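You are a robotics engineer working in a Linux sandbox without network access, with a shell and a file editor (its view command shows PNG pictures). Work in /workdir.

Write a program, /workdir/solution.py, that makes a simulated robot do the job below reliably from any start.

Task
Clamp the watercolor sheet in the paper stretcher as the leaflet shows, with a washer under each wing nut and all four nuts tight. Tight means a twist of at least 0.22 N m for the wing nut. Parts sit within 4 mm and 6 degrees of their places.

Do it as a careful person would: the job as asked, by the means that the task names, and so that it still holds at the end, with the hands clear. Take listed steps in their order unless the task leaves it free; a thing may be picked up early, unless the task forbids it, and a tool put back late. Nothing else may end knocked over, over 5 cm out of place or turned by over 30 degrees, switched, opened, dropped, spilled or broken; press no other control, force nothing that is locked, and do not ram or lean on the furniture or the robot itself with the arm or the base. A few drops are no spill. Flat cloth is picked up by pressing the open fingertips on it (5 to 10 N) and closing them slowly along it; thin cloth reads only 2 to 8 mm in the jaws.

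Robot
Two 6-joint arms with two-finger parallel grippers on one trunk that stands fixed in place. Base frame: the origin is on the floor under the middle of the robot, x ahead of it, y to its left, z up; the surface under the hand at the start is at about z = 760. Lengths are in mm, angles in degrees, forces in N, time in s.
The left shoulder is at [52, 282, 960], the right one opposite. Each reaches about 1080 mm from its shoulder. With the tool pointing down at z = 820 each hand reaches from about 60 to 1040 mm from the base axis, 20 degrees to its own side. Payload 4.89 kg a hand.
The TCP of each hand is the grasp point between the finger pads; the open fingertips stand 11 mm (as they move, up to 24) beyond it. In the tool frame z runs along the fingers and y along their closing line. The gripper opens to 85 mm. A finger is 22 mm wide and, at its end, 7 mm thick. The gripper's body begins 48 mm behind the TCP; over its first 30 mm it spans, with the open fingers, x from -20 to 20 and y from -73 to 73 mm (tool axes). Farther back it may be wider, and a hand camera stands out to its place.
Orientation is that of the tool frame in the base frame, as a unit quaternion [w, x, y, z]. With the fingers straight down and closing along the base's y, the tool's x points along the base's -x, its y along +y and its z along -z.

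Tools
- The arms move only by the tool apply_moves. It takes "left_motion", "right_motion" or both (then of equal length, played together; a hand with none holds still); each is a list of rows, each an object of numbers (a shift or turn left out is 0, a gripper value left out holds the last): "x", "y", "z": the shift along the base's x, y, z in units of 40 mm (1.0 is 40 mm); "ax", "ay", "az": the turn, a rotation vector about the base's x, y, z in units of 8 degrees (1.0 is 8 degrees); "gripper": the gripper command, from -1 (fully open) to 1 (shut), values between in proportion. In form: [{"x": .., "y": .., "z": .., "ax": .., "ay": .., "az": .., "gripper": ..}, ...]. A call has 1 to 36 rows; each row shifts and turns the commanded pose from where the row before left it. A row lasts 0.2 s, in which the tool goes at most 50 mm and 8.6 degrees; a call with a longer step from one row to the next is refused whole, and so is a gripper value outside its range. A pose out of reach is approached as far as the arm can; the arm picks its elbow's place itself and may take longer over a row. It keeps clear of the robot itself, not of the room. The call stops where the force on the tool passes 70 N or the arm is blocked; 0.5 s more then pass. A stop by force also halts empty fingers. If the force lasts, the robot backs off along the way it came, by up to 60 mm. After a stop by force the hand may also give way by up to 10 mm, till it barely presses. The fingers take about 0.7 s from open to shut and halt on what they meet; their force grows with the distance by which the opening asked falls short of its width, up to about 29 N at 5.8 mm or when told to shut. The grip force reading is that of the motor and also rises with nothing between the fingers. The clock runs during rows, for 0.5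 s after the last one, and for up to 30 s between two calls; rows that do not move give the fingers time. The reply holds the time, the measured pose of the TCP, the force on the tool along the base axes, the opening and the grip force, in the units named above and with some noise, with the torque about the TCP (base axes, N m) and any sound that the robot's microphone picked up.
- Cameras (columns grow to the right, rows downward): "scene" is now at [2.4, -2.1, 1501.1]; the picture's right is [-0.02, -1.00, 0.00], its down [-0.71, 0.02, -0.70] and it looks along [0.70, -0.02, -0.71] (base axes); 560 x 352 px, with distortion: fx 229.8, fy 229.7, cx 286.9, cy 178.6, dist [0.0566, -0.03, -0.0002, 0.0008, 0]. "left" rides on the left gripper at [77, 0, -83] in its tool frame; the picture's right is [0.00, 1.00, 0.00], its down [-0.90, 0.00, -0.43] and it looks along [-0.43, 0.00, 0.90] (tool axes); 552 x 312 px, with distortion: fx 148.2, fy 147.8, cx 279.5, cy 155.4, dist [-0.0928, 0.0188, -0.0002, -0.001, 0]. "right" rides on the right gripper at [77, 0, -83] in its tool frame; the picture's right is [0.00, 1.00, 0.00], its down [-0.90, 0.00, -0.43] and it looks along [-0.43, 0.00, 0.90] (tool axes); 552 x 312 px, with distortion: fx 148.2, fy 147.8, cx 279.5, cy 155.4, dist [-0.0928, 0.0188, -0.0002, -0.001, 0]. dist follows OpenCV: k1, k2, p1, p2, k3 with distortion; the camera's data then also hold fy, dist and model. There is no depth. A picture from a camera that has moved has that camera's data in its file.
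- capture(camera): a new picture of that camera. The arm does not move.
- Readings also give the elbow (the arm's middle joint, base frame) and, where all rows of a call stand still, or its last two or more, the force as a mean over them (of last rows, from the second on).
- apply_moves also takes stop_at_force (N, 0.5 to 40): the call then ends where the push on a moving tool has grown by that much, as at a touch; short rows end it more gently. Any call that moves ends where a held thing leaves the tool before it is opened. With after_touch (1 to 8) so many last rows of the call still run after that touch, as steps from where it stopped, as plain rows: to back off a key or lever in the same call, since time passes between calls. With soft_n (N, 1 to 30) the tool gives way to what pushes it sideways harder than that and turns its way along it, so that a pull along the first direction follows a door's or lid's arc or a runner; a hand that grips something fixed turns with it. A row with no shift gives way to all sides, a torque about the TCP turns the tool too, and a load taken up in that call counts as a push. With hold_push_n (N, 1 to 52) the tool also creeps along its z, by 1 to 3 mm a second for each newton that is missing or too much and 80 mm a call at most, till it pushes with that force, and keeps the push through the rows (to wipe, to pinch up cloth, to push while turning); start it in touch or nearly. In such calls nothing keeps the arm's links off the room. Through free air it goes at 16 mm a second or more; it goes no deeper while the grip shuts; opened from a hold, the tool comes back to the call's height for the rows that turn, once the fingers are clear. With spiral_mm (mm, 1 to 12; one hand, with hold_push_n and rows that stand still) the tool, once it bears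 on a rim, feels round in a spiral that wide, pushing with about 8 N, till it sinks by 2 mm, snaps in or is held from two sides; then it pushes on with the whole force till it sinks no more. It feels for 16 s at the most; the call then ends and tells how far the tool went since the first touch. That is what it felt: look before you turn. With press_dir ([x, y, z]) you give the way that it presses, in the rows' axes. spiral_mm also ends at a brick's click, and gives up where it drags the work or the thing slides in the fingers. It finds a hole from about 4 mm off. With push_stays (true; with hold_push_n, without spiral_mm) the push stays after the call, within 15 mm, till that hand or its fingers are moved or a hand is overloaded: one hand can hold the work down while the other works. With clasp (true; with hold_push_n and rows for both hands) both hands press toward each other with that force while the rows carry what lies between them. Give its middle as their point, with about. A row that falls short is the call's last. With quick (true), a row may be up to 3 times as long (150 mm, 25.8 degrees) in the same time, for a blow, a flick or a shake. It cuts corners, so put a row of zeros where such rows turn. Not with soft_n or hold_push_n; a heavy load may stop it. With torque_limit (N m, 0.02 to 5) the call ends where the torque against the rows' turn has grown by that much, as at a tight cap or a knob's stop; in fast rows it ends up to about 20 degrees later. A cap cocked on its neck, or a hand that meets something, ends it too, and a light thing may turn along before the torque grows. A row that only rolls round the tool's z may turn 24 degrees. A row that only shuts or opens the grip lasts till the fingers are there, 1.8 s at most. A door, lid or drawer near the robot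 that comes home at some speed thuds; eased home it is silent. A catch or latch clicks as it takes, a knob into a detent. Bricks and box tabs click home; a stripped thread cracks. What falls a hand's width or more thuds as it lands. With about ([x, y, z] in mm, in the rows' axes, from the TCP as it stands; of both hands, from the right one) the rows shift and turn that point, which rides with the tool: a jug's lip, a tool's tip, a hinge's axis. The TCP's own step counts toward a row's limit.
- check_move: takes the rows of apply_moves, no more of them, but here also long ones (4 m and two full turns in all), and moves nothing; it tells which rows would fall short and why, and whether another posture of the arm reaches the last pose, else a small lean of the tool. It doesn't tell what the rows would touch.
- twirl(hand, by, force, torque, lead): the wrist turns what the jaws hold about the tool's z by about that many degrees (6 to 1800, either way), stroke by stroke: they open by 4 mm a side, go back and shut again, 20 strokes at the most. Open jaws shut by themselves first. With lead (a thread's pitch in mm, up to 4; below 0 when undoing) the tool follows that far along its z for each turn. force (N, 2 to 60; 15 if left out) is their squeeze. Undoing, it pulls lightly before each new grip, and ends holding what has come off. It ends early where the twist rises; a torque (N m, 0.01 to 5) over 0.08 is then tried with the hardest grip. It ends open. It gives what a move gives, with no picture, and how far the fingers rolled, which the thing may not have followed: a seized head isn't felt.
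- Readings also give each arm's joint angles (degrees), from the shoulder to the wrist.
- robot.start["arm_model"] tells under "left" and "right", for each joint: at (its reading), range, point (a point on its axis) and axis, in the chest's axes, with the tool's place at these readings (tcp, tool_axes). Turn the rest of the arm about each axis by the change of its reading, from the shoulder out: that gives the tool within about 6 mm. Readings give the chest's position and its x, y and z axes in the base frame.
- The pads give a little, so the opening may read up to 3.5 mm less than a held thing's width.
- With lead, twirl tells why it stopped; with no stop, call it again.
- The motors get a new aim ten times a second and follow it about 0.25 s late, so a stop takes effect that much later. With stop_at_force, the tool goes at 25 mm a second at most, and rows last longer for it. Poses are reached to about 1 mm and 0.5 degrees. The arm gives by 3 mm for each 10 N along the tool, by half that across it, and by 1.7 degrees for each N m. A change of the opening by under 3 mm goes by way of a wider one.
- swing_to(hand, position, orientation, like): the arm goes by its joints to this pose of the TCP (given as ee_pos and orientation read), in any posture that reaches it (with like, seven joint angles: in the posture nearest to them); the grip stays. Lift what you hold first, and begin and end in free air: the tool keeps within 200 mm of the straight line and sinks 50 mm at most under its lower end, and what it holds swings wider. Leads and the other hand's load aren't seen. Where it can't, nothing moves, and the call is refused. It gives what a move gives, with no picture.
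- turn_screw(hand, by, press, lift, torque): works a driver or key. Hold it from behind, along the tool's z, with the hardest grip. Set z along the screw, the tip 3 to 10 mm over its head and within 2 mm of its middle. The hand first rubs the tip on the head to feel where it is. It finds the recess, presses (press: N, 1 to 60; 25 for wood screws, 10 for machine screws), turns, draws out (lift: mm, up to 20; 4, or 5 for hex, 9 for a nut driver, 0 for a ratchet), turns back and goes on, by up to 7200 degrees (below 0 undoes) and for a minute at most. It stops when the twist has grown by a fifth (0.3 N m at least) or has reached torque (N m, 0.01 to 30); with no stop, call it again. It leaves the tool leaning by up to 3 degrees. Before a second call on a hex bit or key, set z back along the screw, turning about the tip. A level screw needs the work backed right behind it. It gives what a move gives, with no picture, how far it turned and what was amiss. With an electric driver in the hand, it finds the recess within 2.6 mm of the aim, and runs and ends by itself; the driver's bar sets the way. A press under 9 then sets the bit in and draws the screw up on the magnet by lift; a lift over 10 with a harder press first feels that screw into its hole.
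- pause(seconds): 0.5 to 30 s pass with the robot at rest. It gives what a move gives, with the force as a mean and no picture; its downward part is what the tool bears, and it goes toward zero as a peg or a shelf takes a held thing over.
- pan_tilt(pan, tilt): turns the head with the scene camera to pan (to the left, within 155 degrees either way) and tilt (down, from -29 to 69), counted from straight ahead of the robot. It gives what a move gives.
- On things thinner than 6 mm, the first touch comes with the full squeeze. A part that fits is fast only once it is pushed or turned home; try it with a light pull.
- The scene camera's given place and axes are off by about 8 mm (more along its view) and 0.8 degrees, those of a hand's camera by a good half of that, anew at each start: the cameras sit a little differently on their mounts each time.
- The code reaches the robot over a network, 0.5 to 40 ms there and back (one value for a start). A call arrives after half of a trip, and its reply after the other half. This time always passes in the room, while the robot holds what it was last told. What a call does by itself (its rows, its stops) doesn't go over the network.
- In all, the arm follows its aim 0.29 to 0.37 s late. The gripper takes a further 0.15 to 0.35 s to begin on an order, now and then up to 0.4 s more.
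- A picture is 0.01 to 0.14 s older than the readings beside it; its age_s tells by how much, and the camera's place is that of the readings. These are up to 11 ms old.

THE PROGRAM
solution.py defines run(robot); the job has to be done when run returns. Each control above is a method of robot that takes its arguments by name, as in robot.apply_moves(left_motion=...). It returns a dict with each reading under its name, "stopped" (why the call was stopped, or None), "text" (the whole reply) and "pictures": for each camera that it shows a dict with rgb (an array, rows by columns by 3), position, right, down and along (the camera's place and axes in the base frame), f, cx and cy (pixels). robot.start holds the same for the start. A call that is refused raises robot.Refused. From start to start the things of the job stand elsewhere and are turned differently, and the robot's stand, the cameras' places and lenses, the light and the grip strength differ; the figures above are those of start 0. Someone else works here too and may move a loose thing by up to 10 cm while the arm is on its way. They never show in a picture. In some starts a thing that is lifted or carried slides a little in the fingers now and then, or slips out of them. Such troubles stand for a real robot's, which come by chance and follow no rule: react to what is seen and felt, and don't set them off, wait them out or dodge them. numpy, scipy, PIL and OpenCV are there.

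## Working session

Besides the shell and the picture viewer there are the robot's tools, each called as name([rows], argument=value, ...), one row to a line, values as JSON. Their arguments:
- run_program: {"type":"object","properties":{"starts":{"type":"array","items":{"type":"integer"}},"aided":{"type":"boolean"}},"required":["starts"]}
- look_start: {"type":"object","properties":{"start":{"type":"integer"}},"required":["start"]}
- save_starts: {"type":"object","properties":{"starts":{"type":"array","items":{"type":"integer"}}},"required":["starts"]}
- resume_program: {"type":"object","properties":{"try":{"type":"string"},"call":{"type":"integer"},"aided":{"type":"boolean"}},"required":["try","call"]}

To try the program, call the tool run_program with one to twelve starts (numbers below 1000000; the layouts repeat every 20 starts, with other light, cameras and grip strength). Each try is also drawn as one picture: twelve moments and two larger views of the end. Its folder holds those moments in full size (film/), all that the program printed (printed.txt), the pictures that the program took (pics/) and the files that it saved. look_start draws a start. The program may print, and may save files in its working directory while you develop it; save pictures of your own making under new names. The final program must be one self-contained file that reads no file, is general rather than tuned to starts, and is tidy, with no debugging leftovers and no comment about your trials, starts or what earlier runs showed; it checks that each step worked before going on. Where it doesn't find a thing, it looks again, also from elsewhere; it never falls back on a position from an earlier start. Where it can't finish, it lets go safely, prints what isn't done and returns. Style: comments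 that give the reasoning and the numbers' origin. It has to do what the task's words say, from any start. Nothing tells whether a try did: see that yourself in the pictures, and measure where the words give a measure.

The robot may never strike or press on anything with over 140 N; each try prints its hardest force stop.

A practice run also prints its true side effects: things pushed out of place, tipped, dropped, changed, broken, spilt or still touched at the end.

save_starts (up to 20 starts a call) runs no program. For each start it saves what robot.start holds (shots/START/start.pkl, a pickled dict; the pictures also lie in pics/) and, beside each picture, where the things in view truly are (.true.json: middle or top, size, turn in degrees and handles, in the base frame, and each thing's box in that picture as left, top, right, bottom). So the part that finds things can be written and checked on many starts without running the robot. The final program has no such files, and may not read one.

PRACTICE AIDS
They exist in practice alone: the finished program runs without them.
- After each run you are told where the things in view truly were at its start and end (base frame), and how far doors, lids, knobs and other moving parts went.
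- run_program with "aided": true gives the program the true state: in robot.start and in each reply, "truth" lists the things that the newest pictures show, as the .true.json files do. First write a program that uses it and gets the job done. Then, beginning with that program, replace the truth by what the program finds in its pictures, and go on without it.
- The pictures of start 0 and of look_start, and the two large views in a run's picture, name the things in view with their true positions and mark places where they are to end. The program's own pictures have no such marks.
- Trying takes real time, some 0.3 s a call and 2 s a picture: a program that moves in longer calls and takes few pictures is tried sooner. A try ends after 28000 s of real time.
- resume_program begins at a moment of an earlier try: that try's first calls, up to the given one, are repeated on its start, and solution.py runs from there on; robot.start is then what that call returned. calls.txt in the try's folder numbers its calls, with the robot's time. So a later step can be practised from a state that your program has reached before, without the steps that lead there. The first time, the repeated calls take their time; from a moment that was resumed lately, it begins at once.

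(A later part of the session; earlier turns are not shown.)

```bash
cd /workdir && cat src/c_finding.py src/d_motion.py
```

```text
# ------------------------------------------------------------------------------------------
# Finding the parts
# ------------------------------------------------------------------------------------------
def around(p, reach):
    """A square area (x from, x to, y from, y to) about a point."""
    return p[0] - reach, p[0] + reach, p[1] - reach, p[1] + reach


def evidence(views, colour, area, z, step):
    """Plans of where a colour is, as the mean of the views that see each spot, and of what is seen."""
    seen = sum(v.plan(v.clear.astype(np.float32), area, z, step) for v in views)
    like = sum(v.plan(v.colour(colour) * v.clear, area, z, step) for v in views)
    return like / np.maximum(seen, 1.0), np.minimum(seen, 1.0)


def patches(views, colour, area, z, length, width, count, border=np.inf):
    """The places where a rectangle (or a border along its inside) has the colour and its surroundings do not."""
    step = float(np.clip(width / 8, 1.0, 4.0))
    like, seen = evidence(views, colour, area, z, step)
    rim = np.clip(width / 2, 6.0, 20.0)
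    half = int((np.hypot(length, width) / 2 + rim) / step)
    x, y = np.mgrid[-half:half + 1, -half:half + 1] * step

    def mean_over(region, if_unseen):
        """Hidden spots count for little, and against the part."""
        kernel = np.float32(region / region.sum())
        total, share = (cv2.filter2D(p, -1, kernel, borderType=cv2.BORDER_CONSTANT) for p in (like, seen))
        return (total + 0.2 * (1 - share) * if_unseen) / (share + 0.2 * (1 - share))

    yaws = np.arange(0.0, 180.0, 4.0 if length > 1.2 * width else 180.0)
    scores = []
    for c, s in zip(np.cos(np.radians(yaws)), np.sin(np.radians(yaws))):
        outside = np.maximum(np.abs(x * c + y * s) - length / 2, np.abs(y * c - x * s) - width / 2)
        inside = (outside < 0) & (outside > -border)
        scores.append(mean_over(inside, 0.0) - mean_over(~inside & (outside < rim), 0.7))
    scores, found = np.array(scores), []
    x, y = np.indices(like.shape) * step
    places = np.stack([x + area[0], y + area[2], np.full_like(x, z)], -1)
    while len(found) < count and scores.max() > 0.15:
        k, r, c = np.unravel_index(scores.argmax(), scores.shape)
        pose = flat(places[r, c], yaws[k])
        pose.contrast = float(scores[k, r, c])
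        found.append(pose)
        # Nothing else lies there, but one that lies across it may end close by.
        local = np.abs(pose.inverse()(places))
        overlap = (local[..., 0] < length * 0.75 + 4) & (local[..., 1] < width * 0.8 + 4)
        scores[(np.abs(wrap(yaws - yaws[k], 180)) < 45)[:, None, None] & overlap] = 0
    return found


def best_of(poses, least):
    """The best fit, or None where even that has less than this quality."""
    return max((p for p in poses if p.quality >= least), key=lambda p: p.quality, default=None)


def distinct(poses):
    """The poses without those that repeat an earlier one, as a nut's wing does its hub."""
    kept = []
    for pose in poses:
        if all(apart(pose.p, other.p) > 20 for other in kept):
            kept.append(pose)
    return kept


def find_sheet(views, area, z):
    """The leaflet is white too, but only the sheet has this very size and the four holes."""
    starts = patches(views, SHEET.colour, area, z, *SHEET_SIZE[:2], 3)
    poses = [fit(SHEET, p, views, (50, 50, 20, 5, 5, 30), (8, 6, 4, 2, 1.5)) for p in starts]
    return best_of([p for p in poses if (p.holes > 0.4 or p.quality > 0.7) and contrast(SHEET, p, views) > 0.15], 0.5)


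def find_washers(views, area, levels):
    """The washers that lie on any of these levels, best first."""
    poses = [fit(WASHER, p.moved(-UP * WASHER_HEIGHT), views, (10, 10, 0, 0, 0, 0), (3, 2, 1.5))
             for z in levels for p in patches(views, WASHER.colour, area, z + WASHER_HEIGHT, 17.0, 17.0, 6)]
    return distinct(sorted((p for p in poses if p.quality > 0.5 and contrast(WASHER, p, views) > 0.3),
                           key=lambda p: -p.quality))


def merit(bar):
    """How well a bar fits.  Upside down, a short one looks like the end of a long one, so upright comes first."""
    return bar.quality + 0.3 * bar.holes + 0.08 * (rolled_by(bar) == 0)


def fit_bar(shape, start, views, step):
    """A bar may lean on an edge or have rolled over, which looks much alike, so its roll is tried in steps.

    Its holes tell it from other brown things; where they do not show, it has to fit better.
    """
    def plausible(pose):
        roll = rolled_by(pose)
        plain = pose.quality > (0.25 if pose.holes > 0.15 else 0.55)
        return plain and lean(rolled(pose, -roll).R[:, 2]) < (25 if roll else 42) and 0 < pose.p[2] - TABLE_Z < 65

    poses = (fit(shape, rolled(start, roll), views, reaches=(6, 4, 3, 2, 1.5)) for roll in range(0, 360, step))
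    return max(filter(plausible, poses), key=merit, default=None)


def bar_spots(shape, views, area):
    """Where bars may be, best first.  They come on rests, with their middles about 20 mm over the table."""
    return [p for p in patches(views, shape.colour, area, TABLE_Z + 20, shape.length, BAR_WIDTH, 10) if p.contrast > 0.25]


def find_bars(views, area):
    """All bars in the area as (score, shape, pose), best first."""
    found = []
    for shape in BARS:
        for start in bar_spots(shape, views, area):
            pose = fit_bar(shape, start.moved(-UP * 3), views, 90)
            if pose is not None:
                found.append((merit(pose) + (pose.holes + start.contrast) / 3, shape, pose))
    bars = []
    for score, shape, pose in sorted(found, key=lambda f: -f[0]):
        # A short bar also fits on part of a long one, and the other way round, but less well.
        offsets = [flat(other.p, other.yaw).inverse()(pose.p) for *_, other in bars]
        if not any(abs(d[0]) < 80 and abs(d[1]) < 14 for d in offsets):
            bars.append((score, shape, pose))
    return bars


def measure_bar(shape, guess, views):
    """A bar's exact pose from close pictures, or None where there is none or the other kind fits better.

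    A guess from one picture may be off in height, and sideways by what that makes in a slanting view.
    """
    near = (flat((*guess((0, y, 0))[:2], TABLE_Z + z), guess.yaw) for y in range(-15, 16, 5) for z in range(7, 50, 5))
    pose = fit_bar(shape, max(near, key=lambda p: contrast(shape, p, views)), views, 15)
    if pose is None or pose.quality < 0.4:
        return None
    level = flat(pose.p, pose.yaw)
    for end in (1, -1):
        rival = fit_bar(BARS[shape is SHORT_BAR], level * Pose((end * (STUD_X - STUD_Y), 0, 0)), views, 90)
        if rival is not None and merit(rival) > merit(pose):
            return None
    level = fit(shape, rolled(level, rolled_by(pose)), views, (5, 5, 5, 0, 0, 5))
    return level if level.quality > pose.quality - 0.04 else pose


def brass_spots(views, area):
    """Where nuts may be, best first: yellow print is thinner and paler than a nut's hub."""
    return [p for p in patches(views, "brass", area, TABLE_Z + 11, 13.0, 13.0, 16) if p.contrast > 0.2]


def contrast(shape, pose, views):
    """How much more the part's colour shows inside its outline than just outside."""
    values = []
    for view in views:
        inner = view.paint(shape.solids, pose)
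        ring = cv2.dilate(inner, np.ones((7, 7), np.uint8)) - inner
        inner, ring = (inner & view.clear) > 0, (ring & view.clear) > 0
        if inner.any() and ring.any():
            values.append(view.colour(shape.colour)[inner].mean() - view.colour(shape.colour)[ring].mean())
    return float(np.mean(values)) if values else 0.0


def fit_nut(starts, views, count, freedom):
    """Fits the `count` starts that cover most brass.  A nut has so short an outline that its colour counts too."""
    poses = [fit(NUT, start, views, freedom, (4, 3, 3, 2, 2, 1.5))
             for start in sorted(starts, key=lambda p: -contrast(NUT, p, views))[:count]]
    for pose in poses:
        pose.quality = (pose.quality + contrast(NUT, pose, views)) / 2
    return best_of(poses, -1.0)


def find_nut(views, near):
    """The full pose of the nut nearest to a point, whether it stands, is tipped onto a wing or lies."""
    area, peaks = around(near, 25.0), []
    for z in TABLE_Z + np.arange(6.0, 60.0, 3.0):      # the views that see it agree only at its true height
        likes, seen = np.swapaxes([evidence([v], "brass", area, z, 1.0) for v in views], 0, 1)
        like = cv2.GaussianBlur((likes + 1 - seen).min(0) * (seen.sum(0) > 1.5), (0, 0), 4.0)
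        r, c = np.unravel_index(like.argmax(), like.shape)
        peaks.append((like[r, c], vec(area[0] + r, area[2] + c, z)))
    strength, middle = max(peaks, key=lambda peak: peak[0])
    if strength < 0.25:
        return None
    standing = [flat(middle, yaw) * Pose(-UP * 7) for yaw in range(0, 180, 12)]
    tipped = [flat(middle, yaw) * Pose(R=turn((0, 48, 0))) * Pose(-UP * 7) for yaw in range(0, 360, 20)]
    lying = [flat(middle, yaw) * Pose(R=turn((90, 0, 0))) * flat(-UP * 7, roll)
             for yaw in range(0, 360, 20) for roll in (-16, 16)]
    freedom = (10, 10, 10, 20, 20, 20)
    pose = best_of([fit_nut(starts, views, count, freedom) for starts, count in ((standing, 3), (tipped, 2), (lying, 4))], -1.0)
    # The outline has near fits a little apart, so the best one is tried again from turned starts.
    turned = [pose * Pose(UP * 7, turn(spin)) * Pose(-UP * 7) for spin in np.r_[np.eye(3), -np.eye(3)] * 18]
    return best_of([pose, fit_nut(turned, views, 4, freedom)], 0.4)


# ------------------------------------------------------------------------------------------
# Moving
# ------------------------------------------------------------------------------------------
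STEP, SPIN = 45.0, 8.0          # per row, a little under the robot's 50 mm and 8.6 degrees
TRAVEL_Z = TABLE_Z + 108.0      # TCP height at which the tips and a held part clear a fitted nut
MAX_ROWS = 36
MARGIN = 15.0                   # so much of the arm's stretch is kept in reserve


class Unfinished(Exception):
    """A step cannot be done."""


class Setback(Exception):
    """A try at a step has failed; it has to begin again with a new look."""


def row(shift=(0, 0, 0), spin=(0, 0, 0)):
    """One row of apply_moves, whose units are 40 mm and 8 degrees."""
    values = np.r_[np.divide(shift, 40.0), np.divide(spin, 8.0)]
    return dict(zip(("x", "y", "z", "ax", "ay", "az"), map(float, values)))


def grip_row(opening):
    return {"gripper": float(1 - 2 * np.clip(opening / FULL_OPENING, 0, 1))}


def roll_rows(angle, step=22.5):
    """Rows that turn an upright tool about the vertical; such rows may be 24 degrees long."""
    count = max(1, int(np.ceil(abs(angle) / step)))
    return [row(spin=UP * angle / count) for _ in range(count)]


def tool_yaw(pose):
    """The heading from the hand's camera to its fingers."""
    return heading(-pose.R[:, 0])


def rows_between(start, goal, step=STEP, count=1):
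    shift, spin = goal.p - start.p, rotvec(goal.R @ start.R.T)
    count = max(count, int(np.ceil(max(np.linalg.norm(shift) / step, np.linalg.norm(spin) / SPIN))))
    return [row(shift / count, spin / count) for _ in range(count)]


def eye(place, yaw=0.0, tilt=0.0):
    """The tool pose that puts the hand's camera at a place; at tilt 25 it looks straight down."""
    R = downward(yaw, tilt)
    return Pose(place - R @ CAMERA_IN_TOOL, R)


class Rig:
    """The robot and its latest readings."""

    def __init__(self, robot):
        self.robot, self.state = robot, robot.start
        self.left, self.right = Hand(self, "left", 1), Hand(self, "right", -1)

    def call(self, control, **arguments):
        """Returns why the call was stopped, or None."""
        try:
            self.state = getattr(self.robot, control)(**arguments)
        except self.robot.Refused as refusal:
            raise Setback(f"{control} was refused: {refusal}")
        return self.state["stopped"]

    def move_both(self, left, right):
        """Both hands go straight to their goals through free air."""
        count = max(len(rows_between(self.left.pose, left)), len(rows_between(self.right.pose, right)))
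        self.call("apply_moves", left_motion=rows_between(self.left.pose, left, count=count),
                  right_motion=rows_between(self.right.pose, right, count=count))


class Hand:
    """One arm.  Every move starts from the measured pose, so errors do not add up."""

    def __init__(self, rig, name, side):
        self.rig, self.name, self.side = rig, name, side
        self.shoulder = vec(60, 420 * side, 960)        # where the arm's first two axes cross
        self.mount, self.cast = np.zeros(6), None
        self.load = None

    def reading(self, what):
        return np.array(self.rig.state[f"{self.name}_{what}"], float)

    @property
    def pose(self):
        return Pose(self.reading("ee_pos"), Rotation.from_quat(np.roll(self.reading("orientation"), -1)).as_matrix())

    @property
    def opening(self):
        return float(self.reading("grip_width"))

    def bearing(self, place):
        """The heading of the arm's plane, which passes 134 mm beside the wrist.

        With the fingers down it is also the tool's yaw in the middle of the wrist's 350 degrees.
        """
        out = place - self.shoulder
        return heading(out) + self.side * np.degrees(np.arcsin(134 / max(np.hypot(*out[:2]), 134)))

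    def spare(self, pose):
        """How much farther the arm could stretch at this pose; the lengths are those of its arm_model."""
        wrist = pose(-242 * UP)
        across = toward(self.bearing(wrist) + 90)
        span = wrist + 100 * unit(np.cross(across, pose.R[:, 2])) - self.shoulder
        return 817 - np.linalg.norm(span - across * (span @ across))

    def reaches(self, place):
        return self.spare(Pose((*place[:2], TRAVEL_Z), downward())) >= MARGIN

    def within_reach(self, pose):
        """The pose, drawn toward the shoulder as far as is needed."""
        while self.spare(pose) < MARGIN:
            pose = pose.moved(5 * unit(self.shoulder - pose.p))
        return pose

    def wound(self, pose):
        """The tool's yaw, counted so that it does not jump within the wrist's range."""
        return self.bearing(pose.p) + wrap(tool_yaw(pose) - self.bearing(pose.p))

    @property
    def roll_left(self):
        """How far the upright tool may still turn clockwise, with 25 degrees to spare."""
        return self.wound(self.pose) - self.bearing(self.pose.p) + 150

    def look(self):
        picture = self.rig.robot.capture(camera=self.name)["pictures"][self.name]
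        return View(picture, self.mount, self.cast, self.pose, self.opening)

    def play(self, rows, **options):
        for first in range(0, len(rows), MAX_ROWS):
            motion = {f"{self.name}_motion": rows[first:first + MAX_ROWS]}
            stopped = self.rig.call("apply_moves", **motion, **options)
            if stopped:
                return stopped
        return None

    def move(self, *goals, step=STEP, opening=None, **options):
        poses = [self.pose, *goals]
        rows = [r for a, b in zip(poses, poses[1:]) for r in rows_between(a, b, step)]
        if opening is not None:
            rows[0].update(grip_row(opening))
        return self.play(rows, **options)

    def shift(self, by, **options):
        return self.move(self.pose.moved(by), **options)

    def grip(self, opening):
        self.play([grip_row(opening)])

    def lift(self):
        """The upward force on the tool as a mean over a second, which leaves 0.3 N of noise."""
        self.play([row()] * 6)
        return self.reading("force")[2]

    def go(self, *goals, **options):
        """A move through free air, which has to arrive with whatever is held."""
        stopped = self.move(*goals, **options)
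        if stopped:
            raise Setback(f"the {self.name} hand was stopped: {stopped}")
        if np.linalg.norm(self.pose.p - goals[-1].p) > 25:
            raise Setback(f"the {self.name} hand cannot reach {goals[-1].p.round()}")
        if self.load and not self.holding:
            raise Setback(f"the {self.load.shape.name} has slipped out of the fingers")

    @property
    def holding(self):
        return self.load is not None and self.opening > 0.6 * self.load.width

    def travel(self, goal, opening=None):
        """Up, across and down, so that nothing on the table is in the way."""
        if self.pose.p[2] < TRAVEL_Z - 3:
            self.go(self.pose.moved(UP * (TRAVEL_Z - self.pose.p[2])))
        here, over = self.pose, goal.moved(UP * max(0.0, TRAVEL_Z - goal.p[2]))
        first, last = self.wound(here), self.wound(goal)
        parts = int(abs(last - first) // 140) + 1       # the short way round might pass the wrist's stop
        way = [Pose(here.p + (over.p - here.p) * k / parts, downward(first + (last - first) * k / parts))
               for k in range(1, parts)]
        self.go(*way, over, *[goal] * int(goal.p[2] < TRAVEL_Z), opening=opening)

    def settle(self, goal, point=(0, 0, 0)):
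        """Corrects the few millimetres by which a long move ends off, for a point that rides with the tool.

        The arm reaches poses in steps of about 1 mm and 0.6 degrees; less than half a step is left alone.
        """
        for _ in range(5):
            here = self.pose
            spin = rotvec(goal.R @ here.R.T)
            spin *= np.abs(spin) > 0.35
            shift = goal(point) - here.moved(0, spin)(point)
            shift *= np.abs(shift) > (0.6, 0.6, 1.0)
            if not (spin.any() or shift.any()):
                return
            count = max(3, len(rows_between(here, here.moved(shift, spin), 10)))
            stopped = self.play([row(shift / count, spin / count) for _ in range(count)], stop_at_force=6)
            if stopped:
                raise Setback(f"the {self.name} hand was stopped: {stopped}")
        if np.linalg.norm(shift) > 3 or np.linalg.norm(spin) > 4:
            raise Setback(f"the {self.name} hand cannot reach {goal.p.round()}")

    def look_from(self, place, yaw=0.0, tilt=0.0, opening=None):
        self.travel(self.within_reach(eye(place, yaw, tilt)), opening)
        return self.look()
```

```bash
cd /workdir && cat src/e_place.py
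```

```text
# ------------------------------------------------------------------------------------------
# The workplace: what is where
# ------------------------------------------------------------------------------------------
LEVELS = TABLE_Z + np.array([0.0, BOARD_HEIGHT, PEG_HEIGHT, SHEET_TOP, FRAME_TOP])     # what a small part may lie on

# Camera places (from the middle of the sheet's board), yaws and tilts.  They differ widely in yaw
# and tilt because the cameras are calibrated on them.
SURVEY = {"left": [((-70, 40, 240), 0, 0), ((-20, 30, 200), 80, 15), ((-20, 190, 200), -80, 0),
                   ((-90, 110, 150), 0, -25), ((-40, 0, 210), 0, 10)],
          "right": [((-70, -480, 250), 0, 10), ((-70, -740, 250), 0, 10), ((-30, -790, 210), 80, 15),
                    ((-30, -660, 210), -80, 0), ((-100, -760, 150), 0, -25)]}
CLOTH_YS = {"left": (-220, 330), "right": (-950, -390)}
WATCH_YS = (-380, -170, 60)         # along the washers' way, from their board to the far end of the stretcher
SEARCH_YS = {"left": (-100, 120), "right": (-320, -540, -760)}


class Workplace:
    """Knows the table, the stretcher and the loose parts, and looks again when they are not where they were."""

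    def __init__(self, robot):
        self.rig = Rig(robot)
        self.left, self.right = self.rig.left, self.rig.right
        self.origin = self.base = None
        self.measured_by = None         # the hand whose camera has seen the stretcher since it was last touched
        self.fitted = []                # (shape, pose in the stretcher's frame)
        self.fallen = {}
        self.doubted = vec()            # where a part seemed to be gone at the last look before the grip
        self.seen = {shape: [] for shape in (SHEET, SHORT_BAR, LONG_BAR, WASHER, NUT)}

    def first_views(self):
        yield from (View(self.rig.robot.start["pictures"][name]) for name in ("scene", "left"))
        for y, tilt in ((350, 0), (500, -10), (150, -10)):
            yield self.left.look_from(vec(520, y, 1120), 0, tilt)

    def survey(self):
        """Finds the sheet, which tells how the table is laid out, then calibrates and looks around."""
        sheets = (find_sheet([view], (400, 1050, -100, 750), TABLE_Z + REST_HEIGHT) for view in self.first_views())
        sheet = next((s for s in sheets if s is not None), None)
        if sheet is None:
            raise Unfinished("the sheet was not found")
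        self.origin = origin = vec(sheet.p[0] - 36, sheet.p[1], TABLE_Z)
        views = {self.left: [], self.right: []}
        for stations in zip(SURVEY["left"], SURVEY["right"]):
            self.rig.move_both(*(eye(origin + place, yaw, tilt) for place, yaw, tilt in stations))
            for hand in views:
                views[hand].append(hand.look())
        for hand in views:
            area = (origin[0] - 170, origin[0] + 130, *(origin[1] + CLOTH_YS[hand.name]))
            hand.mount = calibrate(views[hand], area)
            print(hand.name, hand.mount)  #D
            hand.cast = np.median([v.cast for v in views[hand]], 0)
            for view in views[hand]:
                view.cast = hand.cast
                view.set_mount(hand.mount)
        self.base = flat(origin - (0, 300, 0), 90)
        self.base = self.find_base(views[self.right][0]) or self.base
        self.seen[SHEET] = [sheet]
        washers = find_washers(views[self.left][:1], self.strip(-200, 200), [TABLE_Z + PEG_HEIGHT])
        self.seen[WASHER] = sorted(washers[:4], key=lambda p: p.p[1])
        bars = find_bars(views[self.right], self.strip(-1020, -150))
        for shape in BARS:
            self.seen[shape] = [p for _, s, p in bars if s is shape and not rolled_by(p)][:2]
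        self.seen[NUT] = distinct(brass_spots(views[self.right], self.strip(-1020, -150)))[:5]
        print("base", self.base.p, self.base.yaw, {s.name: [p.p.round() for p in v] for s, v in self.seen.items()})  #D

    def strip(self, y_from, y_to):
        """The table from its front edge to the leaflet."""
        return self.origin[0] - 220, self.origin[0] + 180, self.origin[1] + y_from, self.origin[1] + y_to

    def park(self, hand):
        rest = eye(self.origin + (-70, 200 if hand is self.left else -760, 230))
        if np.linalg.norm(hand.pose.p - rest.p) > 20:
            hand.travel(rest, FULL_OPENING)

    def other(self, hand):
        return self.left if hand is self.right else self.right

    def use(self, hand):
        """Gets the other hand out of this one's way."""
        self.park(self.other(hand))
        return hand

    def hand_for(self, place, target=None):
        """The hand on a part's side; on the stretcher, the other if only that can take it to its target."""
        y = place[1] - self.origin[1]
        hand = self.left if y > -160 else self.right
        if -480 < y < -120 and target is not None:
            hand = max(hand, self.other(hand), key=lambda h: h.reaches(place) and h.reaches(target))
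        return self.use(hand)

    def cover(self, base):
        return [(shape, base * seat) for shape, seat in self.fitted]

    def refit_base(self, start, view, freedom, reaches):
        """The stretcher by its rim, or by the frame once the four bars hide most of that."""
        framed = sum(shape in BARS for shape, _ in self.fitted) == 4
        hidden = [] if framed else self.cover(start)
        hidden += [(hand.load.shape, hand.pose * hand.load.held) for hand in (self.left, self.right) if hand.load]
        return fit(FRAME if framed else BASE, start, [view], freedom, reaches, hidden=hidden)

    def find_base(self, view):
        """Where it was, or else wherever wood shows: all over it, beside the sheet, or with the bars."""
        def refined(start, far=True):
            start = self.refit_base(start, view, ON_LEVEL, (8, 6, 4)) if far else start
            pose = self.refit_base(start, view, ON_LEVEL, (4, 2, 1.5))
            rim = view.project(outline(BASE, pose, view)[0])
            pose.quality *= ramp(sample(view.clear, rim[None]).mean(), 0.3, 0.7)     # one edge alone proves nothing
            return pose

        poses = [refined(self.base, far=False), refined(self.base)]
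        if best_of(poses, 0.6) is None:
            for border in (np.inf, 12, 38):
                starts = patches([view], "wood", self.strip(-620, 20), TABLE_Z + SHEET_TOP, *BASE_SIZE[:2], 2, border)
                poses += [refined(facing(p.moved(-UP * SHEET_TOP), self.base.yaw)) for p in starts]
        print("  base fits", [(p.p[:2], round(p.yaw, 2), round(p.quality, 2)) for p in sorted(poses, key=lambda p: -p.quality)[:2]])  #D
        # Something that has fallen onto it may hide half of its rim; that will do where it has not moved.
        return best_of([p for p in poses if p.quality > 0.45 or apart(p.p, self.base.p) < 3], 0.3)

    def see_base(self, hand):
        """Measures the stretcher from above, its length across the picture.  Returns the view.

        The camera stands 40 mm short of the middle, so that the fingers hide none of the studs.
        """
        for short, height in ((40, 260), (40, 260), (70, 340), (20, 220)):
            yaw = facing(self.base * flat((0, 0, 0), 90), 45 * hand.side).yaw
            view = hand.look_from(self.base(UP * height) - short * toward(yaw), yaw)
            base = self.find_base(view)
            if base is not None:
                stayed = apart(base.p, self.base.p) < 35 and abs(wrap(base.yaw - self.base.yaw)) < 25
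                self.base = base
                if stayed:
                    self.measured_by = hand
                    return view
        raise Setback("the stretcher was not found")

    def know_base(self, hand):
        if self.measured_by is not hand:
            self.see_base(hand)

    def is_fitted(self, shape, pose):
        """A nut on any stud may be fast there, so it never counts as loose."""
        if shape is NUT:
            return any(apart(self.base((*stud, 0)), pose.p) < 6 for stud in STUDS)
        return any(s is shape and apart(where.p, pose.p) < 10 for s, where in self.cover(self.base))

    def spot(self, shape, view):
        """Rough poses of the parts of one kind in a view, with how likely each is to be a loose one."""
        y = view.camera.p[1] - self.origin[1]
        area = self.strip(y - 280, y + 280)
        if shape is SHEET:
            found = [(p.quality, p) for p in [find_sheet([view], area, TABLE_Z + REST_HEIGHT)] if p is not None]
        elif shape is NUT:
            found = [(p.contrast, p) for p in brass_spots([view], area)]
        elif shape is WASHER:
            found = [(p.quality, p) for p in find_washers([view], area, LEVELS)]
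        else:
            found = [(p.contrast, p) for p in bar_spots(shape, [view], area)]
        fitted = np.zeros(view.rgb.shape[:2], np.uint8)
        for other, where in self.cover(self.base)[1:]:          # all but the sheet
            fitted |= view.paint(other.solids, where, 4)
        shares = [sample(fitted, view.project(p(shape.spine))[None]).mean() for _, p in found]
        return [(score * (1 - 0.7 * share), p) for (score, p), share in zip(found, shares)]

    def watch(self):
        """Pictures of the washers' way.  They are taken from the same places each time, so shadows stay alike."""
        hand = self.use(self.left)
        return [hand.look_from(self.origin + (-50, y, 240), 0, 10, FULL_OPENING) for y in WATCH_YS]

    def expect(self, shape, pose, dropped=False):
        """Notes where to look first for a part.  One that fell may have bounced, so it is looked for from above."""
        if dropped:
            self.fallen[shape] = vec(*pose.p[:2], TABLE_Z)
        else:
            self.seen[shape].insert(0, pose)

    def guesses(self, shape):
        """Where a loose part may be: where one fell or was seen, then what new pictures of the table show."""
        if shape in self.fallen:
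            place = self.fallen.pop(shape)
            view = self.hand_for(place).look_from(place + (-40, 0, 240), 0, 0, FULL_OPENING)
            yield from self.likeliest(shape, [(score - apart(p.p, place) / 400, p) for score, p in self.spot(shape, view)], 2)
        while self.seen[shape]:
            yield self.seen[shape].pop(0)
        hands = (self.left, self.right) if shape in (SHEET, WASHER) else (self.right, self.left)
        for x, yaw, opening in ((-50, 0, FULL_OPENING), (-10, 70, 20)):
            for hand in hands:
                self.use(hand)
                found = []
                for y in SEARCH_YS[hand.name]:
                    view = hand.look_from(self.origin + (x, y - yaw * hand.side, 240), yaw * hand.side, 10, opening)
                    found += self.spot(shape, view)
                yield from self.likeliest(shape, found, 4)

    def likeliest(self, shape, found, count):
        return distinct(p for _, p in sorted(found, key=lambda f: -f[0]) if not self.is_fitted(shape, p))[:count]

    def locate(self, shape, target=None):
        """The hand to use and the exact pose of a loose part, from close pictures by that hand."""
        inspect = {SHEET: self.inspect_sheet, WASHER: self.inspect_washer, NUT: self.inspect_nut}
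        for guess in self.guesses(shape):
            hand = self.use(self.left) if shape is SHEET else self.hand_for(guess.p, target)
            try:
                pose = inspect.get(shape, self.inspect_bar)(hand, shape, guess)
            except Setback:
                continue
            print("locate", shape.name, guess.p, "->", pose and (pose.p, round(pose.yaw, 1), round(lean(pose.R[:, 2]), 1)))  #D
            if pose is not None and not self.is_fitted(shape, pose):
                self.expect(shape, pose)        # till it is in the hand
                return hand, pose
        raise Unfinished(f"no loose {shape.name} was found")

    def confirm(self, hand, shape, pose):
        """A last look at whether a part is still there.  Where it is found at the same place again, that look errs."""
        again = fit(shape, pose, [hand.look()], (3, 3, 1, 0, 0, 3), (4, 2, 1.5))
        print("take", shape.name, again.p - pose.p, round(again.quality, 2))  #D
        if (again.quality < 0.25 or apart(again.p, pose.p) > 3) and apart(pose.p, self.doubted) > 3:
            self.doubted = pose.p
            raise Setback(f"the {shape.name} has been moved")

    def inspect_sheet(self, hand, shape, guess):
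        views = [hand.look_from(guess.p + (-40, y, 200), 0, 10, FULL_OPENING) for y in (-40, 90)]
        return find_sheet(views, around(guess.p, 260), guess.p[2])

    def inspect_bar(self, hand, shape, guess):
        """Looks across it, which shows the way that its laps face, and then twice along it."""
        start = facing(flat(guess.p, guess.yaw), 0)
        aside = start.R[:, 1] * (-1 if start.R[0, 1] > 0 else 1)       # toward the robot, off the leaflet
        views = [hand.look_from(start(UP * 140) + 110 * aside, heading(-aside), -15, 40),
                 hand.look_from(start((-55, 0, 140)) + 120 * aside, start.yaw),
                 hand.look_from(start((-55, 0, 170)), start.yaw)]
        return measure_bar(shape, start, views)

    def inspect_washer(self, hand, shape, guess):
        views = [hand.look_from(guess.p + (-20, y, 150), 0, 0, 32) for y in (-60, 0)]
        near = [p for p in find_washers(views, around(guess.p, 50), LEVELS) if not self.is_fitted(shape, p)]
        print("  washer", [(p.p, p.quality) for p in near])  #D
        return min(near, key=lambda p: apart(p.p, guess.p), default=None)

    def nut_views(self, hand, place):
        return [hand.look_from(place + (-20, y, 150), 0, 0, 20) for y in (-90, 90, 0)]

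    def inspect_nut(self, hand, shape, guess):
        views = self.nut_views(hand, guess.p)
        pose = find_nut(views, guess.p)
        print("  nut", pose and (pose.p, round(pose.quality, 2), lean(pose.R[:, 2])))  #D
        if pose is None:
            return None
        # A free fit's lean is unsure by 10 degrees, so the nut stands unless that fits clearly worse.
        level = min(LEVELS, key=lambda z: abs(z - pose.p[2]))
        start = flat((*pose.p[:2], level if abs(level - pose.p[2]) < 4.5 else pose.p[2]), pose.yaw)
        upright = fit_nut([start], views, 1, (3, 3, 0, 0, 0, 5))
        return upright if upright.quality > pose.quality - 0.08 else pose
```

```bash
cd /workdir && sed -n 1,330p src/f_job.py
```

```text
# ------------------------------------------------------------------------------------------
# The job
# ------------------------------------------------------------------------------------------
PINCH = 14.0                    # how far the fingertips reach over the sheet's edge
NUT_TIPS = HUB_HEIGHT + 1.5     # the fingertips' height on a nut: on its wings, clear of the hub
WING_WIDTH = 3.6
CLEAR_OF_WINGS = 52.0           # the wings span 34 mm, and the nut may stand a little off the tool's axis
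LEAD_IN = 0.7                   # half of the 1.4 mm that a nut sinks when its hole finds the stud
PITCH = 0.8                     # a nut goes down 5.3 mm in its 6.6 turns
SNUG = 0.16                     # N m: over the 0.08 that a free nut takes
TIGHT = 0.31                    # N m: over the 0.22 asked by three times the sensor's noise
RIDING = 3.5                    # half of the 7 mm by which a lap that has not closed stands too high
TRIES = 10
# Where a bar goes from hand to hand: both arms reach it with level tools, and their wrists clear the table.
# With the bar along x they would pass through their singular pose.
MEETING = flat((580, -60, TABLE_Z + 240), 30)


def pinch_axes(pitch):
    """Tool axes for a level edge: fingers one above the other, pointing along x and down by pitch."""
    return turn((0, pitch, 0)) @ np.array([[0, 0, 1], [-1, 0, 0], [0, -1, 0]], float)


def from_above(tips, opening, tilt=0.0):
    """The tool in a part's frame, closing along the part's y with its fingertips at this point."""
    return Pose(tips, downward(0, tilt)) * Pose(-UP * fingertip(opening))


NUT_GRASP = from_above(UP * NUT_TIPS, WING_WIDTH)


class Load:
    """What a hand holds: its pose in the tool's frame, and the way back to where it was taken."""

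    def __init__(self, shape, held, taken_at, width, opening):
        self.shape, self.held, self.width, self.opening = shape, held, width, opening
        self.way = [taken_at]
        self.on_stud = False


class Job(Workplace):
    def persist(self, step, *arguments):
        """Tries a step again after a slip or a miss."""
        for attempt in range(TRIES):
            try:
                return step(*arguments, attempt)
            except Setback as setback:
                print("SETBACK", setback)  #D
                reason = setback
                self.let_go()
        raise Unfinished(reason)

    def let_go(self):
        """Puts what is still held back where it was taken, and raises the hands."""
        self.measured_by = None
        for hand in (self.left, self.right):
            try:
                if hand.holding and (not hand.load.on_stud or self.draw_off(hand)):
                    self.put_back(hand)
            except Setback:
                if hand.holding:
                    hand.shift(UP * (TABLE_Z - hand.pose.p[2]), step=4, stop_at_force=4)
            if hand.load:
                self.expect(hand.load.shape, hand.pose * hand.load.held, dropped=not hand.holding)
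                self.release(hand)
            if hand.pose.p[2] < TRAVEL_Z - 3:
                hand.shift(-25 * hand.pose.R[:, 2], step=8)
                hand.shift(UP * max(0.0, TRAVEL_Z - hand.pose.p[2]))

    def put_back(self, hand):
        taken_at, *way = hand.load.way
        if hand.load.shape is SHEET:        # it has to leave the studs the way it came
            for pose in way[::-1]:
                hand.go(pose, step=15)
        else:
            hand.travel(taken_at.moved(UP * 25))
        hand.move(taken_at, step=4, stop_at_force=5)

    def draw_off(self, hand):
        """Lifts the load off its stud, unless it is fast there and the stretcher would come along.

        A corner of the stretcher weighs 2.5 N or more, a bar under 0.7 N.
        """
        for rise in (4, 14):
            hand.shift(UP * rise, step=2)
            if hand.lift() < -1.8:
                hand.shift(-UP * (rise + 2), step=2, stop_at_force=5)
                return False
        hand.load.on_stud = False
        return True

    def release(self, hand):
        opening, hand.load = hand.load.opening, None
        hand.grip(opening)

    def take(self, hand, shape, pose, goal, width, opening, slack):
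        """Grips a part with the tool at `goal` and lifts it.

        The fingers may land on something beside the part, up to `slack` short of the goal.
        """
        hand.travel(goal * Pose(-UP * 30), opening)
        self.confirm(hand, shape, pose)
        hand.settle(goal * Pose(-UP * 14))
        if hand.move(goal, step=4, stop_at_force=5):
            hand.shift(UP * 1.0)
            if lean(-goal.R[:, 2]) > 15 and opening > width + 8:     # the lower finger has met the table
                hand.grip(width + 4)
                if hand.move(goal, step=2, stop_at_force=5):
                    hand.shift(UP * 1.0)
        elif shape is NUT:                  # it will be turned about the tool's axis
            hand.settle(goal)
        if np.linalg.norm(hand.pose.p - goal.p) > slack:
            raise Setback(f"the fingers do not get down beside the {shape.name}")
        hand.grip(0)
        if not 0.6 * width < hand.opening < width + 3:
            hand.grip(opening)
            raise Setback(f"the fingers did not get hold of the {shape.name}")
        # The pads centre the part between them and square it up; along them it stays as it lay.
        held = Pose((hand.pose.inverse() * pose).p * (1, 0, 1), goal.R.T @ pose.R)
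        hand.load = Load(shape, held, hand.pose, width, opening)
        self.seen[shape].pop(0)
        hand.go(hand.pose.moved(UP * 25), step=10)

    # ---------------------------------------------------------------------------- the sheet
    def lay_sheet(self, attempt):
        """The left hand pinches an edge; the right one's camera watches from above the stretcher."""
        if not (attempt and self.sheet_is_on()):
            hand, sheet = self.locate(SHEET)
            if apart(sheet.p, self.base.p) < 250:
                self.park(hand)
            self.see_base(self.right)
            # x runs from the pinched edge into the sheet, and across the stretcher from the left.
            across = flat((0, 0, 0), 90 * (abs(wrap(self.base.yaw, 180)) < 45))
            self.pinch_sheet(hand, facing(sheet * across, -45) * across.inverse(), across)
            self.hang_sheet(hand, across)
            if not self.sheet_is_on():
                raise Setback("the sheet does not lie flat on the stretcher")
        self.fitted.append((SHEET, Pose(UP * BASE_SIZE[2])))

    def sheet_is_on(self):
        """Whether all four holes are well down their studs.  It lies flat unless that fits clearly worse."""
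        view = self.see_base(self.use(self.right))
        lying, free = (fit(SHEET, self.base * Pose(UP * BASE_SIZE[2]), [view], freedom)
                       for freedom in ((2, 2, 0, 0, 0, 1), (5, 5, 5, 3, 3, 3)))
        sheet = lying if lying.quality > free.quality - 0.1 else free
        holes = (self.base.inverse() * sheet)(np.c_[STUDS, np.zeros(4)])
        print("  holes", np.abs(holes[:, :2] - STUDS).max().round(1), holes[:, 2], round(lying.quality, 2), round(free.quality, 2))  #D
        if sheet.quality < 0.35:
            return False
        self.expect(SHEET, sheet)
        return np.abs(holes[:, :2] - STUDS).max() < 5 and holes[:, 2].max() < BASE_SIZE[2] + 12

    def pinch_sheet(self, hand, sheet, across):
        """Takes the edge that overhangs the rest.  The tool must point down by 36 degrees to clear the table."""
        half = np.abs(across.R[:, 0]) @ SHEET_SIZE / 2
        edge = flat((sheet * across)((PINCH / 2 - half, 0, 0.4)), (sheet * across).yaw)

        def pinching(pitch):
            return edge * Pose(R=pinch_axes(pitch)) * Pose(-UP * (fingertip(0) - PINCH / 2))

        grasp = pinching(36).moved(UP * 1.0)
        hand.travel(grasp.moved(-40 * grasp.R[:, 2] + 20 * UP), 14)
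        self.confirm(hand, SHEET, sheet)
        hand.settle(grasp.moved(-25 * grasp.R[:, 2]))
        hand.move(grasp, stop_at_force=5)
        if np.linalg.norm(hand.pose.p - grasp.p) > 5:
            raise Setback("the lower finger does not get under the sheet")
        hand.grip(0)
        if hand.opening < 0.5:
            hand.grip(14)
            raise Setback("the fingers did not get hold of the sheet")
        # The sheet lies flat between the pads as soon as it is off its rest.
        held = pinching(0).inverse() * edge * Pose((half - PINCH / 2, 0, -0.4))
        hand.load = Load(SHEET, held * across.inverse(), hand.pose, SHEET_SIZE[2], 16)
        self.seen[SHEET].pop(0)
        for pitch, height, step in ((30, 30, 8), (15, 90, 20)):
            hand.load.way.append(pinching(pitch).moved(UP * height))
            hand.go(hand.load.way[-1], step=step)

    def hang_sheet(self, hand, across):
        """Hooks the far holes over their studs, then lowers the near ones over theirs."""
        load, base = hand.load, facing(self.base * across, -90)
        half, stud = np.abs(across.R[:, 0]) @ SHEET_SIZE / 2, np.abs(across.R[:2, 0]) @ STUDS[0]
        held, pinch = load.held * across, Pose((PINCH / 2 - half, 0, 0))
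        self.measured_by = None

        def measured(expected, freedom):
            """The pads fix the sheet's plane, but it may have turned or slid between them."""
            view = self.right.look()
            starts = [expected * pinch * flat((0, 0, 0), yaw) * pinch.inverse() for yaw in (0, -8, 8)]
            pose = best_of([fit(SHEET, p * across.inverse(), [view], freedom, (10, 6, 4, 2, 1.5), p.R)
                            for p in starts], 0.0)
            print("  sheet", round(pose.quality, 2), round(pose.holes, 2), base.inverse()(pose.p), rotvec(base.R.T @ pose.R @ across.R))  #D
            if pose.quality < 0.3:
                raise Setback("the sheet is not where the hand should have it")
            return pose * across

        def carrying(height):
            """The tool with the sheet's far end down by 16 degrees, its far holes this high over the studs."""
            return base * Pose((stud, 0, STUD_TOP + height), turn((0, 16, 0))) * Pose((-stud, 0, 0)) * held.inverse()

        def lying(pitch, back):
            """The sheet with its far edge on the base, drawn back so that the near holes meet their studs."""
            return base * Pose((half - back, 0, BASE_SIZE[2] - 1), turn((0, pitch, 0))) * Pose((-half, 0, 0))

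        def prying(pitch, back):
            """The tool for that pose of the sheet, at 34 degrees so that its body clears the table."""
            return lying(pitch, back) * pinch * Pose(R=turn((0, 34 - pitch, 0))) * pinch.inverse() * held.inverse()

        load.way.append(carrying(18))
        hand.go(carrying(18), step=25)
        for attempt in range(4):
            for height in (8, 4):
                held = hand.pose.inverse() * measured(hand.pose * held, (6, 6, 1.5, 0.5, 0.7, 4))
                hand.settle(carrying(height), held((stud, 0, 0)))
            hooked = carrying(BASE_SIZE[2] - STUD_TOP + 2.5)
            hand.move(hooked, step=5, stop_at_force=3)
            far_holes = base.inverse()(measured(hand.pose * held, (6, 6, 5, 1, 4, 4))((stud, 0, 0)))
            print("  far holes", far_holes, hand.pose.p[2] - hooked.p[2])  #D
            if far_holes[2] < BASE_SIZE[2] + 14 and hand.pose.p[2] < hooked.p[2] + 10:
                break
            hand.go(carrying(12), step=8)
        else:
            raise Setback("the sheet's far holes do not go over their studs")

        over = np.degrees(np.arcsin((STUD_TOP - BASE_SIZE[2] + 5) / (half + stud)))
        low = np.degrees(np.arcsin(15 / (2 * half - PINCH)))     # room for the lower finger
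        load.way += [hooked, prying(16, 0)]
        hand.go(prying(16, 0), prying(over, 2.5), step=4)
        for along, beside in ((0, 0), (0, 0), (-2, 0), (2, 0), (0, 1.5), (0, -1.5)):
            near_holes = base.inverse()(measured(lying(over, 2.5), (4, 4, 1.5, 0.5, 1, 2))((-stud, 0, 0)))
            beside += (hand.pose.p - prying(over, 2.5).p) @ base.R[:, 1] - near_holes[1]
            aside = base.R @ (along, beside, 0)
            hand.settle(prying(over, 2.5).moved(aside), held(pinch.p))
            down = prying(low, 3).moved(aside)
            hand.move(prying((over + low) / 2, 3).moved(aside), down, step=2, stop_at_force=5)
            print("  near holes", near_holes, aside, hand.pose.p[2] - down.p[2])  #D
            if hand.pose.p[2] < down.p[2] + 6:
                self.release(hand)
                hand.shift(-25 * base.R[:, 0], step=8)
                return
            hand.go(prying(over, 2.5).moved(aside), step=4)
        raise Setback("the sheet's near holes do not go over their studs")

    # ------------------------------------------------------------- bars, washers and nuts
    def grasp_for(self, hand, pose, seat, tips, width):
        """The tool's pose on a part: upright, or leaning as little as it takes to reach both places."""
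        def spare(grasp):
            return min(hand.spare((where * grasp).moved(UP * 55)) for where in (pose, self.base * seat))

        grasps = [from_above(tips, width, tilt) for tilt in (0, -10, 10, -20, 20)]
        return pose * max(grasps, key=lambda grasp: min(spare(grasp), MARGIN))

    def in_hand(self, hand, view):
        """A bar's pose in the fingers is plain to see; they hide too much of a nut."""
        load = hand.load
        if load.shape.holes:
            starts = [hand.pose * load.held * Pose((x, 0, 0), turn((0, pitch, 0)))
                      for x, pitch in ((0, 0), (0, -8), (0, 8), (-10, 0), (10, 0))]
            poses = [fit(load.shape, p, [view], (10, 1, 1, 0, 5, 0.5), (6, 4, 2, 1.5), p.R) for p in starts]
            pose = max(poses, key=lambda p: p.quality + 0.2 * p.holes + 0.03 * (p is poses[0]))
            if pose.quality < 0.4:
                raise Setback(f"the {load.shape.name} does not sit well in the fingers")
            now = hand.pose.inverse() * pose
            print("  held", round(pose.quality, 2), now.p - load.held.p, rotvec(now.R @ load.held.R.T))  #D
            load.held = now

    def to_stud(self, hand, seat, depth):
        """Carries the load over its stud or studs and lowers it till it touches; short of `depth`, it feels round.

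        `seat` is its place in the stretcher's frame.  Returns the tool's height with the load on the studs' tips.
        """
        load = hand.load

        def goal(height):
            rise = STUD_TOP - load.shape.mouth - seat.p[2] + height
            return (self.base * seat).moved(UP * rise) * load.held.inverse()

        for _ in range(2):
            self.know_base(hand)
            self.measured_by = None
            hand.travel(goal(30))
            view = hand.look()
            self.in_hand(hand, view)
            base = self.refit_base(self.base, view, (3, 3, 0, 0, 0, 1), (4, 2, 1.5))
            print("  hover base", round(base.quality, 2), (base.p - self.base.p)[:2], round(base.yaw - self.base.yaw, 2))  #D
            if base.quality > 0.3 and apart(base.p, self.base.p) < 2.5:     # nobody has moved it
                self.base = flat((base.p + self.base.p) / 2, self.base.yaw)
                break
        hand.go(goal(8), stop_at_force=6)
        hand.settle(goal(3), load.held.p)
        off = hand.pose(load.held.p) - goal(3)(load.held.p)  #D
        load.on_stud, tips = True, goal(0).p[2]
        hand.shift(UP * (tips - 6 - hand.pose.p[2]), step=1.2, stop_at_force=4)
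        print("DEPTH", load.shape.name, round(tips - hand.pose.p[2], 2), "off", off[:2])  #D
        if tips - hand.pose.p[2] < depth:
            hand.play([row()] * 3, hold_push_n=5, spiral_mm=4, press_dir=[0, 0, -1])
            print("SPIRAL", round(tips - hand.pose.p[2], 2), (hand.pose(load.held.p) - goal(3)(load.held.p))[:2])  #D
        return tips

    def slide_on(self, hand, seat, nudges):
        """Puts a bar or a washer over its studs, and lets go only once it is well down them.

        Before each push downward it is eased up and moved by the next of `nudges` (stretcher's axes).
        """
        # A washer may drop the last bit, and a long bar may ride 7 mm high on the short ones for now.
        slack = {SHORT_BAR: 2.5, WASHER: 4.5, LONG_BAR: 9.0}[hand.load.shape]
        for _ in range(3):
            tips = self.to_stud(hand, seat, 3.0)
            seated = tips - (STUD_TOP - hand.load.shape.mouth - seat.p[2])
            for nudge in nudges if tips - hand.pose.p[2] > 3 else ():
                hand.shift(self.base.R @ nudge + UP * min(1.5, tips - 3.5 - hand.pose.p[2]), step=1.2)
                hand.shift(UP * (seated - 1 - hand.pose.p[2]), step=3, stop_at_force=10)
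                print("SEATED", round(hand.pose.p[2] - seated, 2), hand.reading("force"))  #D
                if hand.pose.p[2] < seated + slack:
                    return self.release(hand)
            if not self.draw_off(hand):
                return self.release(hand)
        raise Setback(f"the {hand.load.shape.name} does not go down its stud")

    def push(self, hand, way):
        """Pushes the bar that the fingers meet on this way (stretcher's axes) against its studs, and comes back."""
        here, self.measured_by = hand.pose, None
        hand.shift(self.base.R @ way, step=1.2, stop_at_force=3)
        print("  push", (hand.pose.p - here.p) @ self.base.R, hand.reading("force"))  #D
        hand.move(here)

    def touch(self, hand, spot):
```

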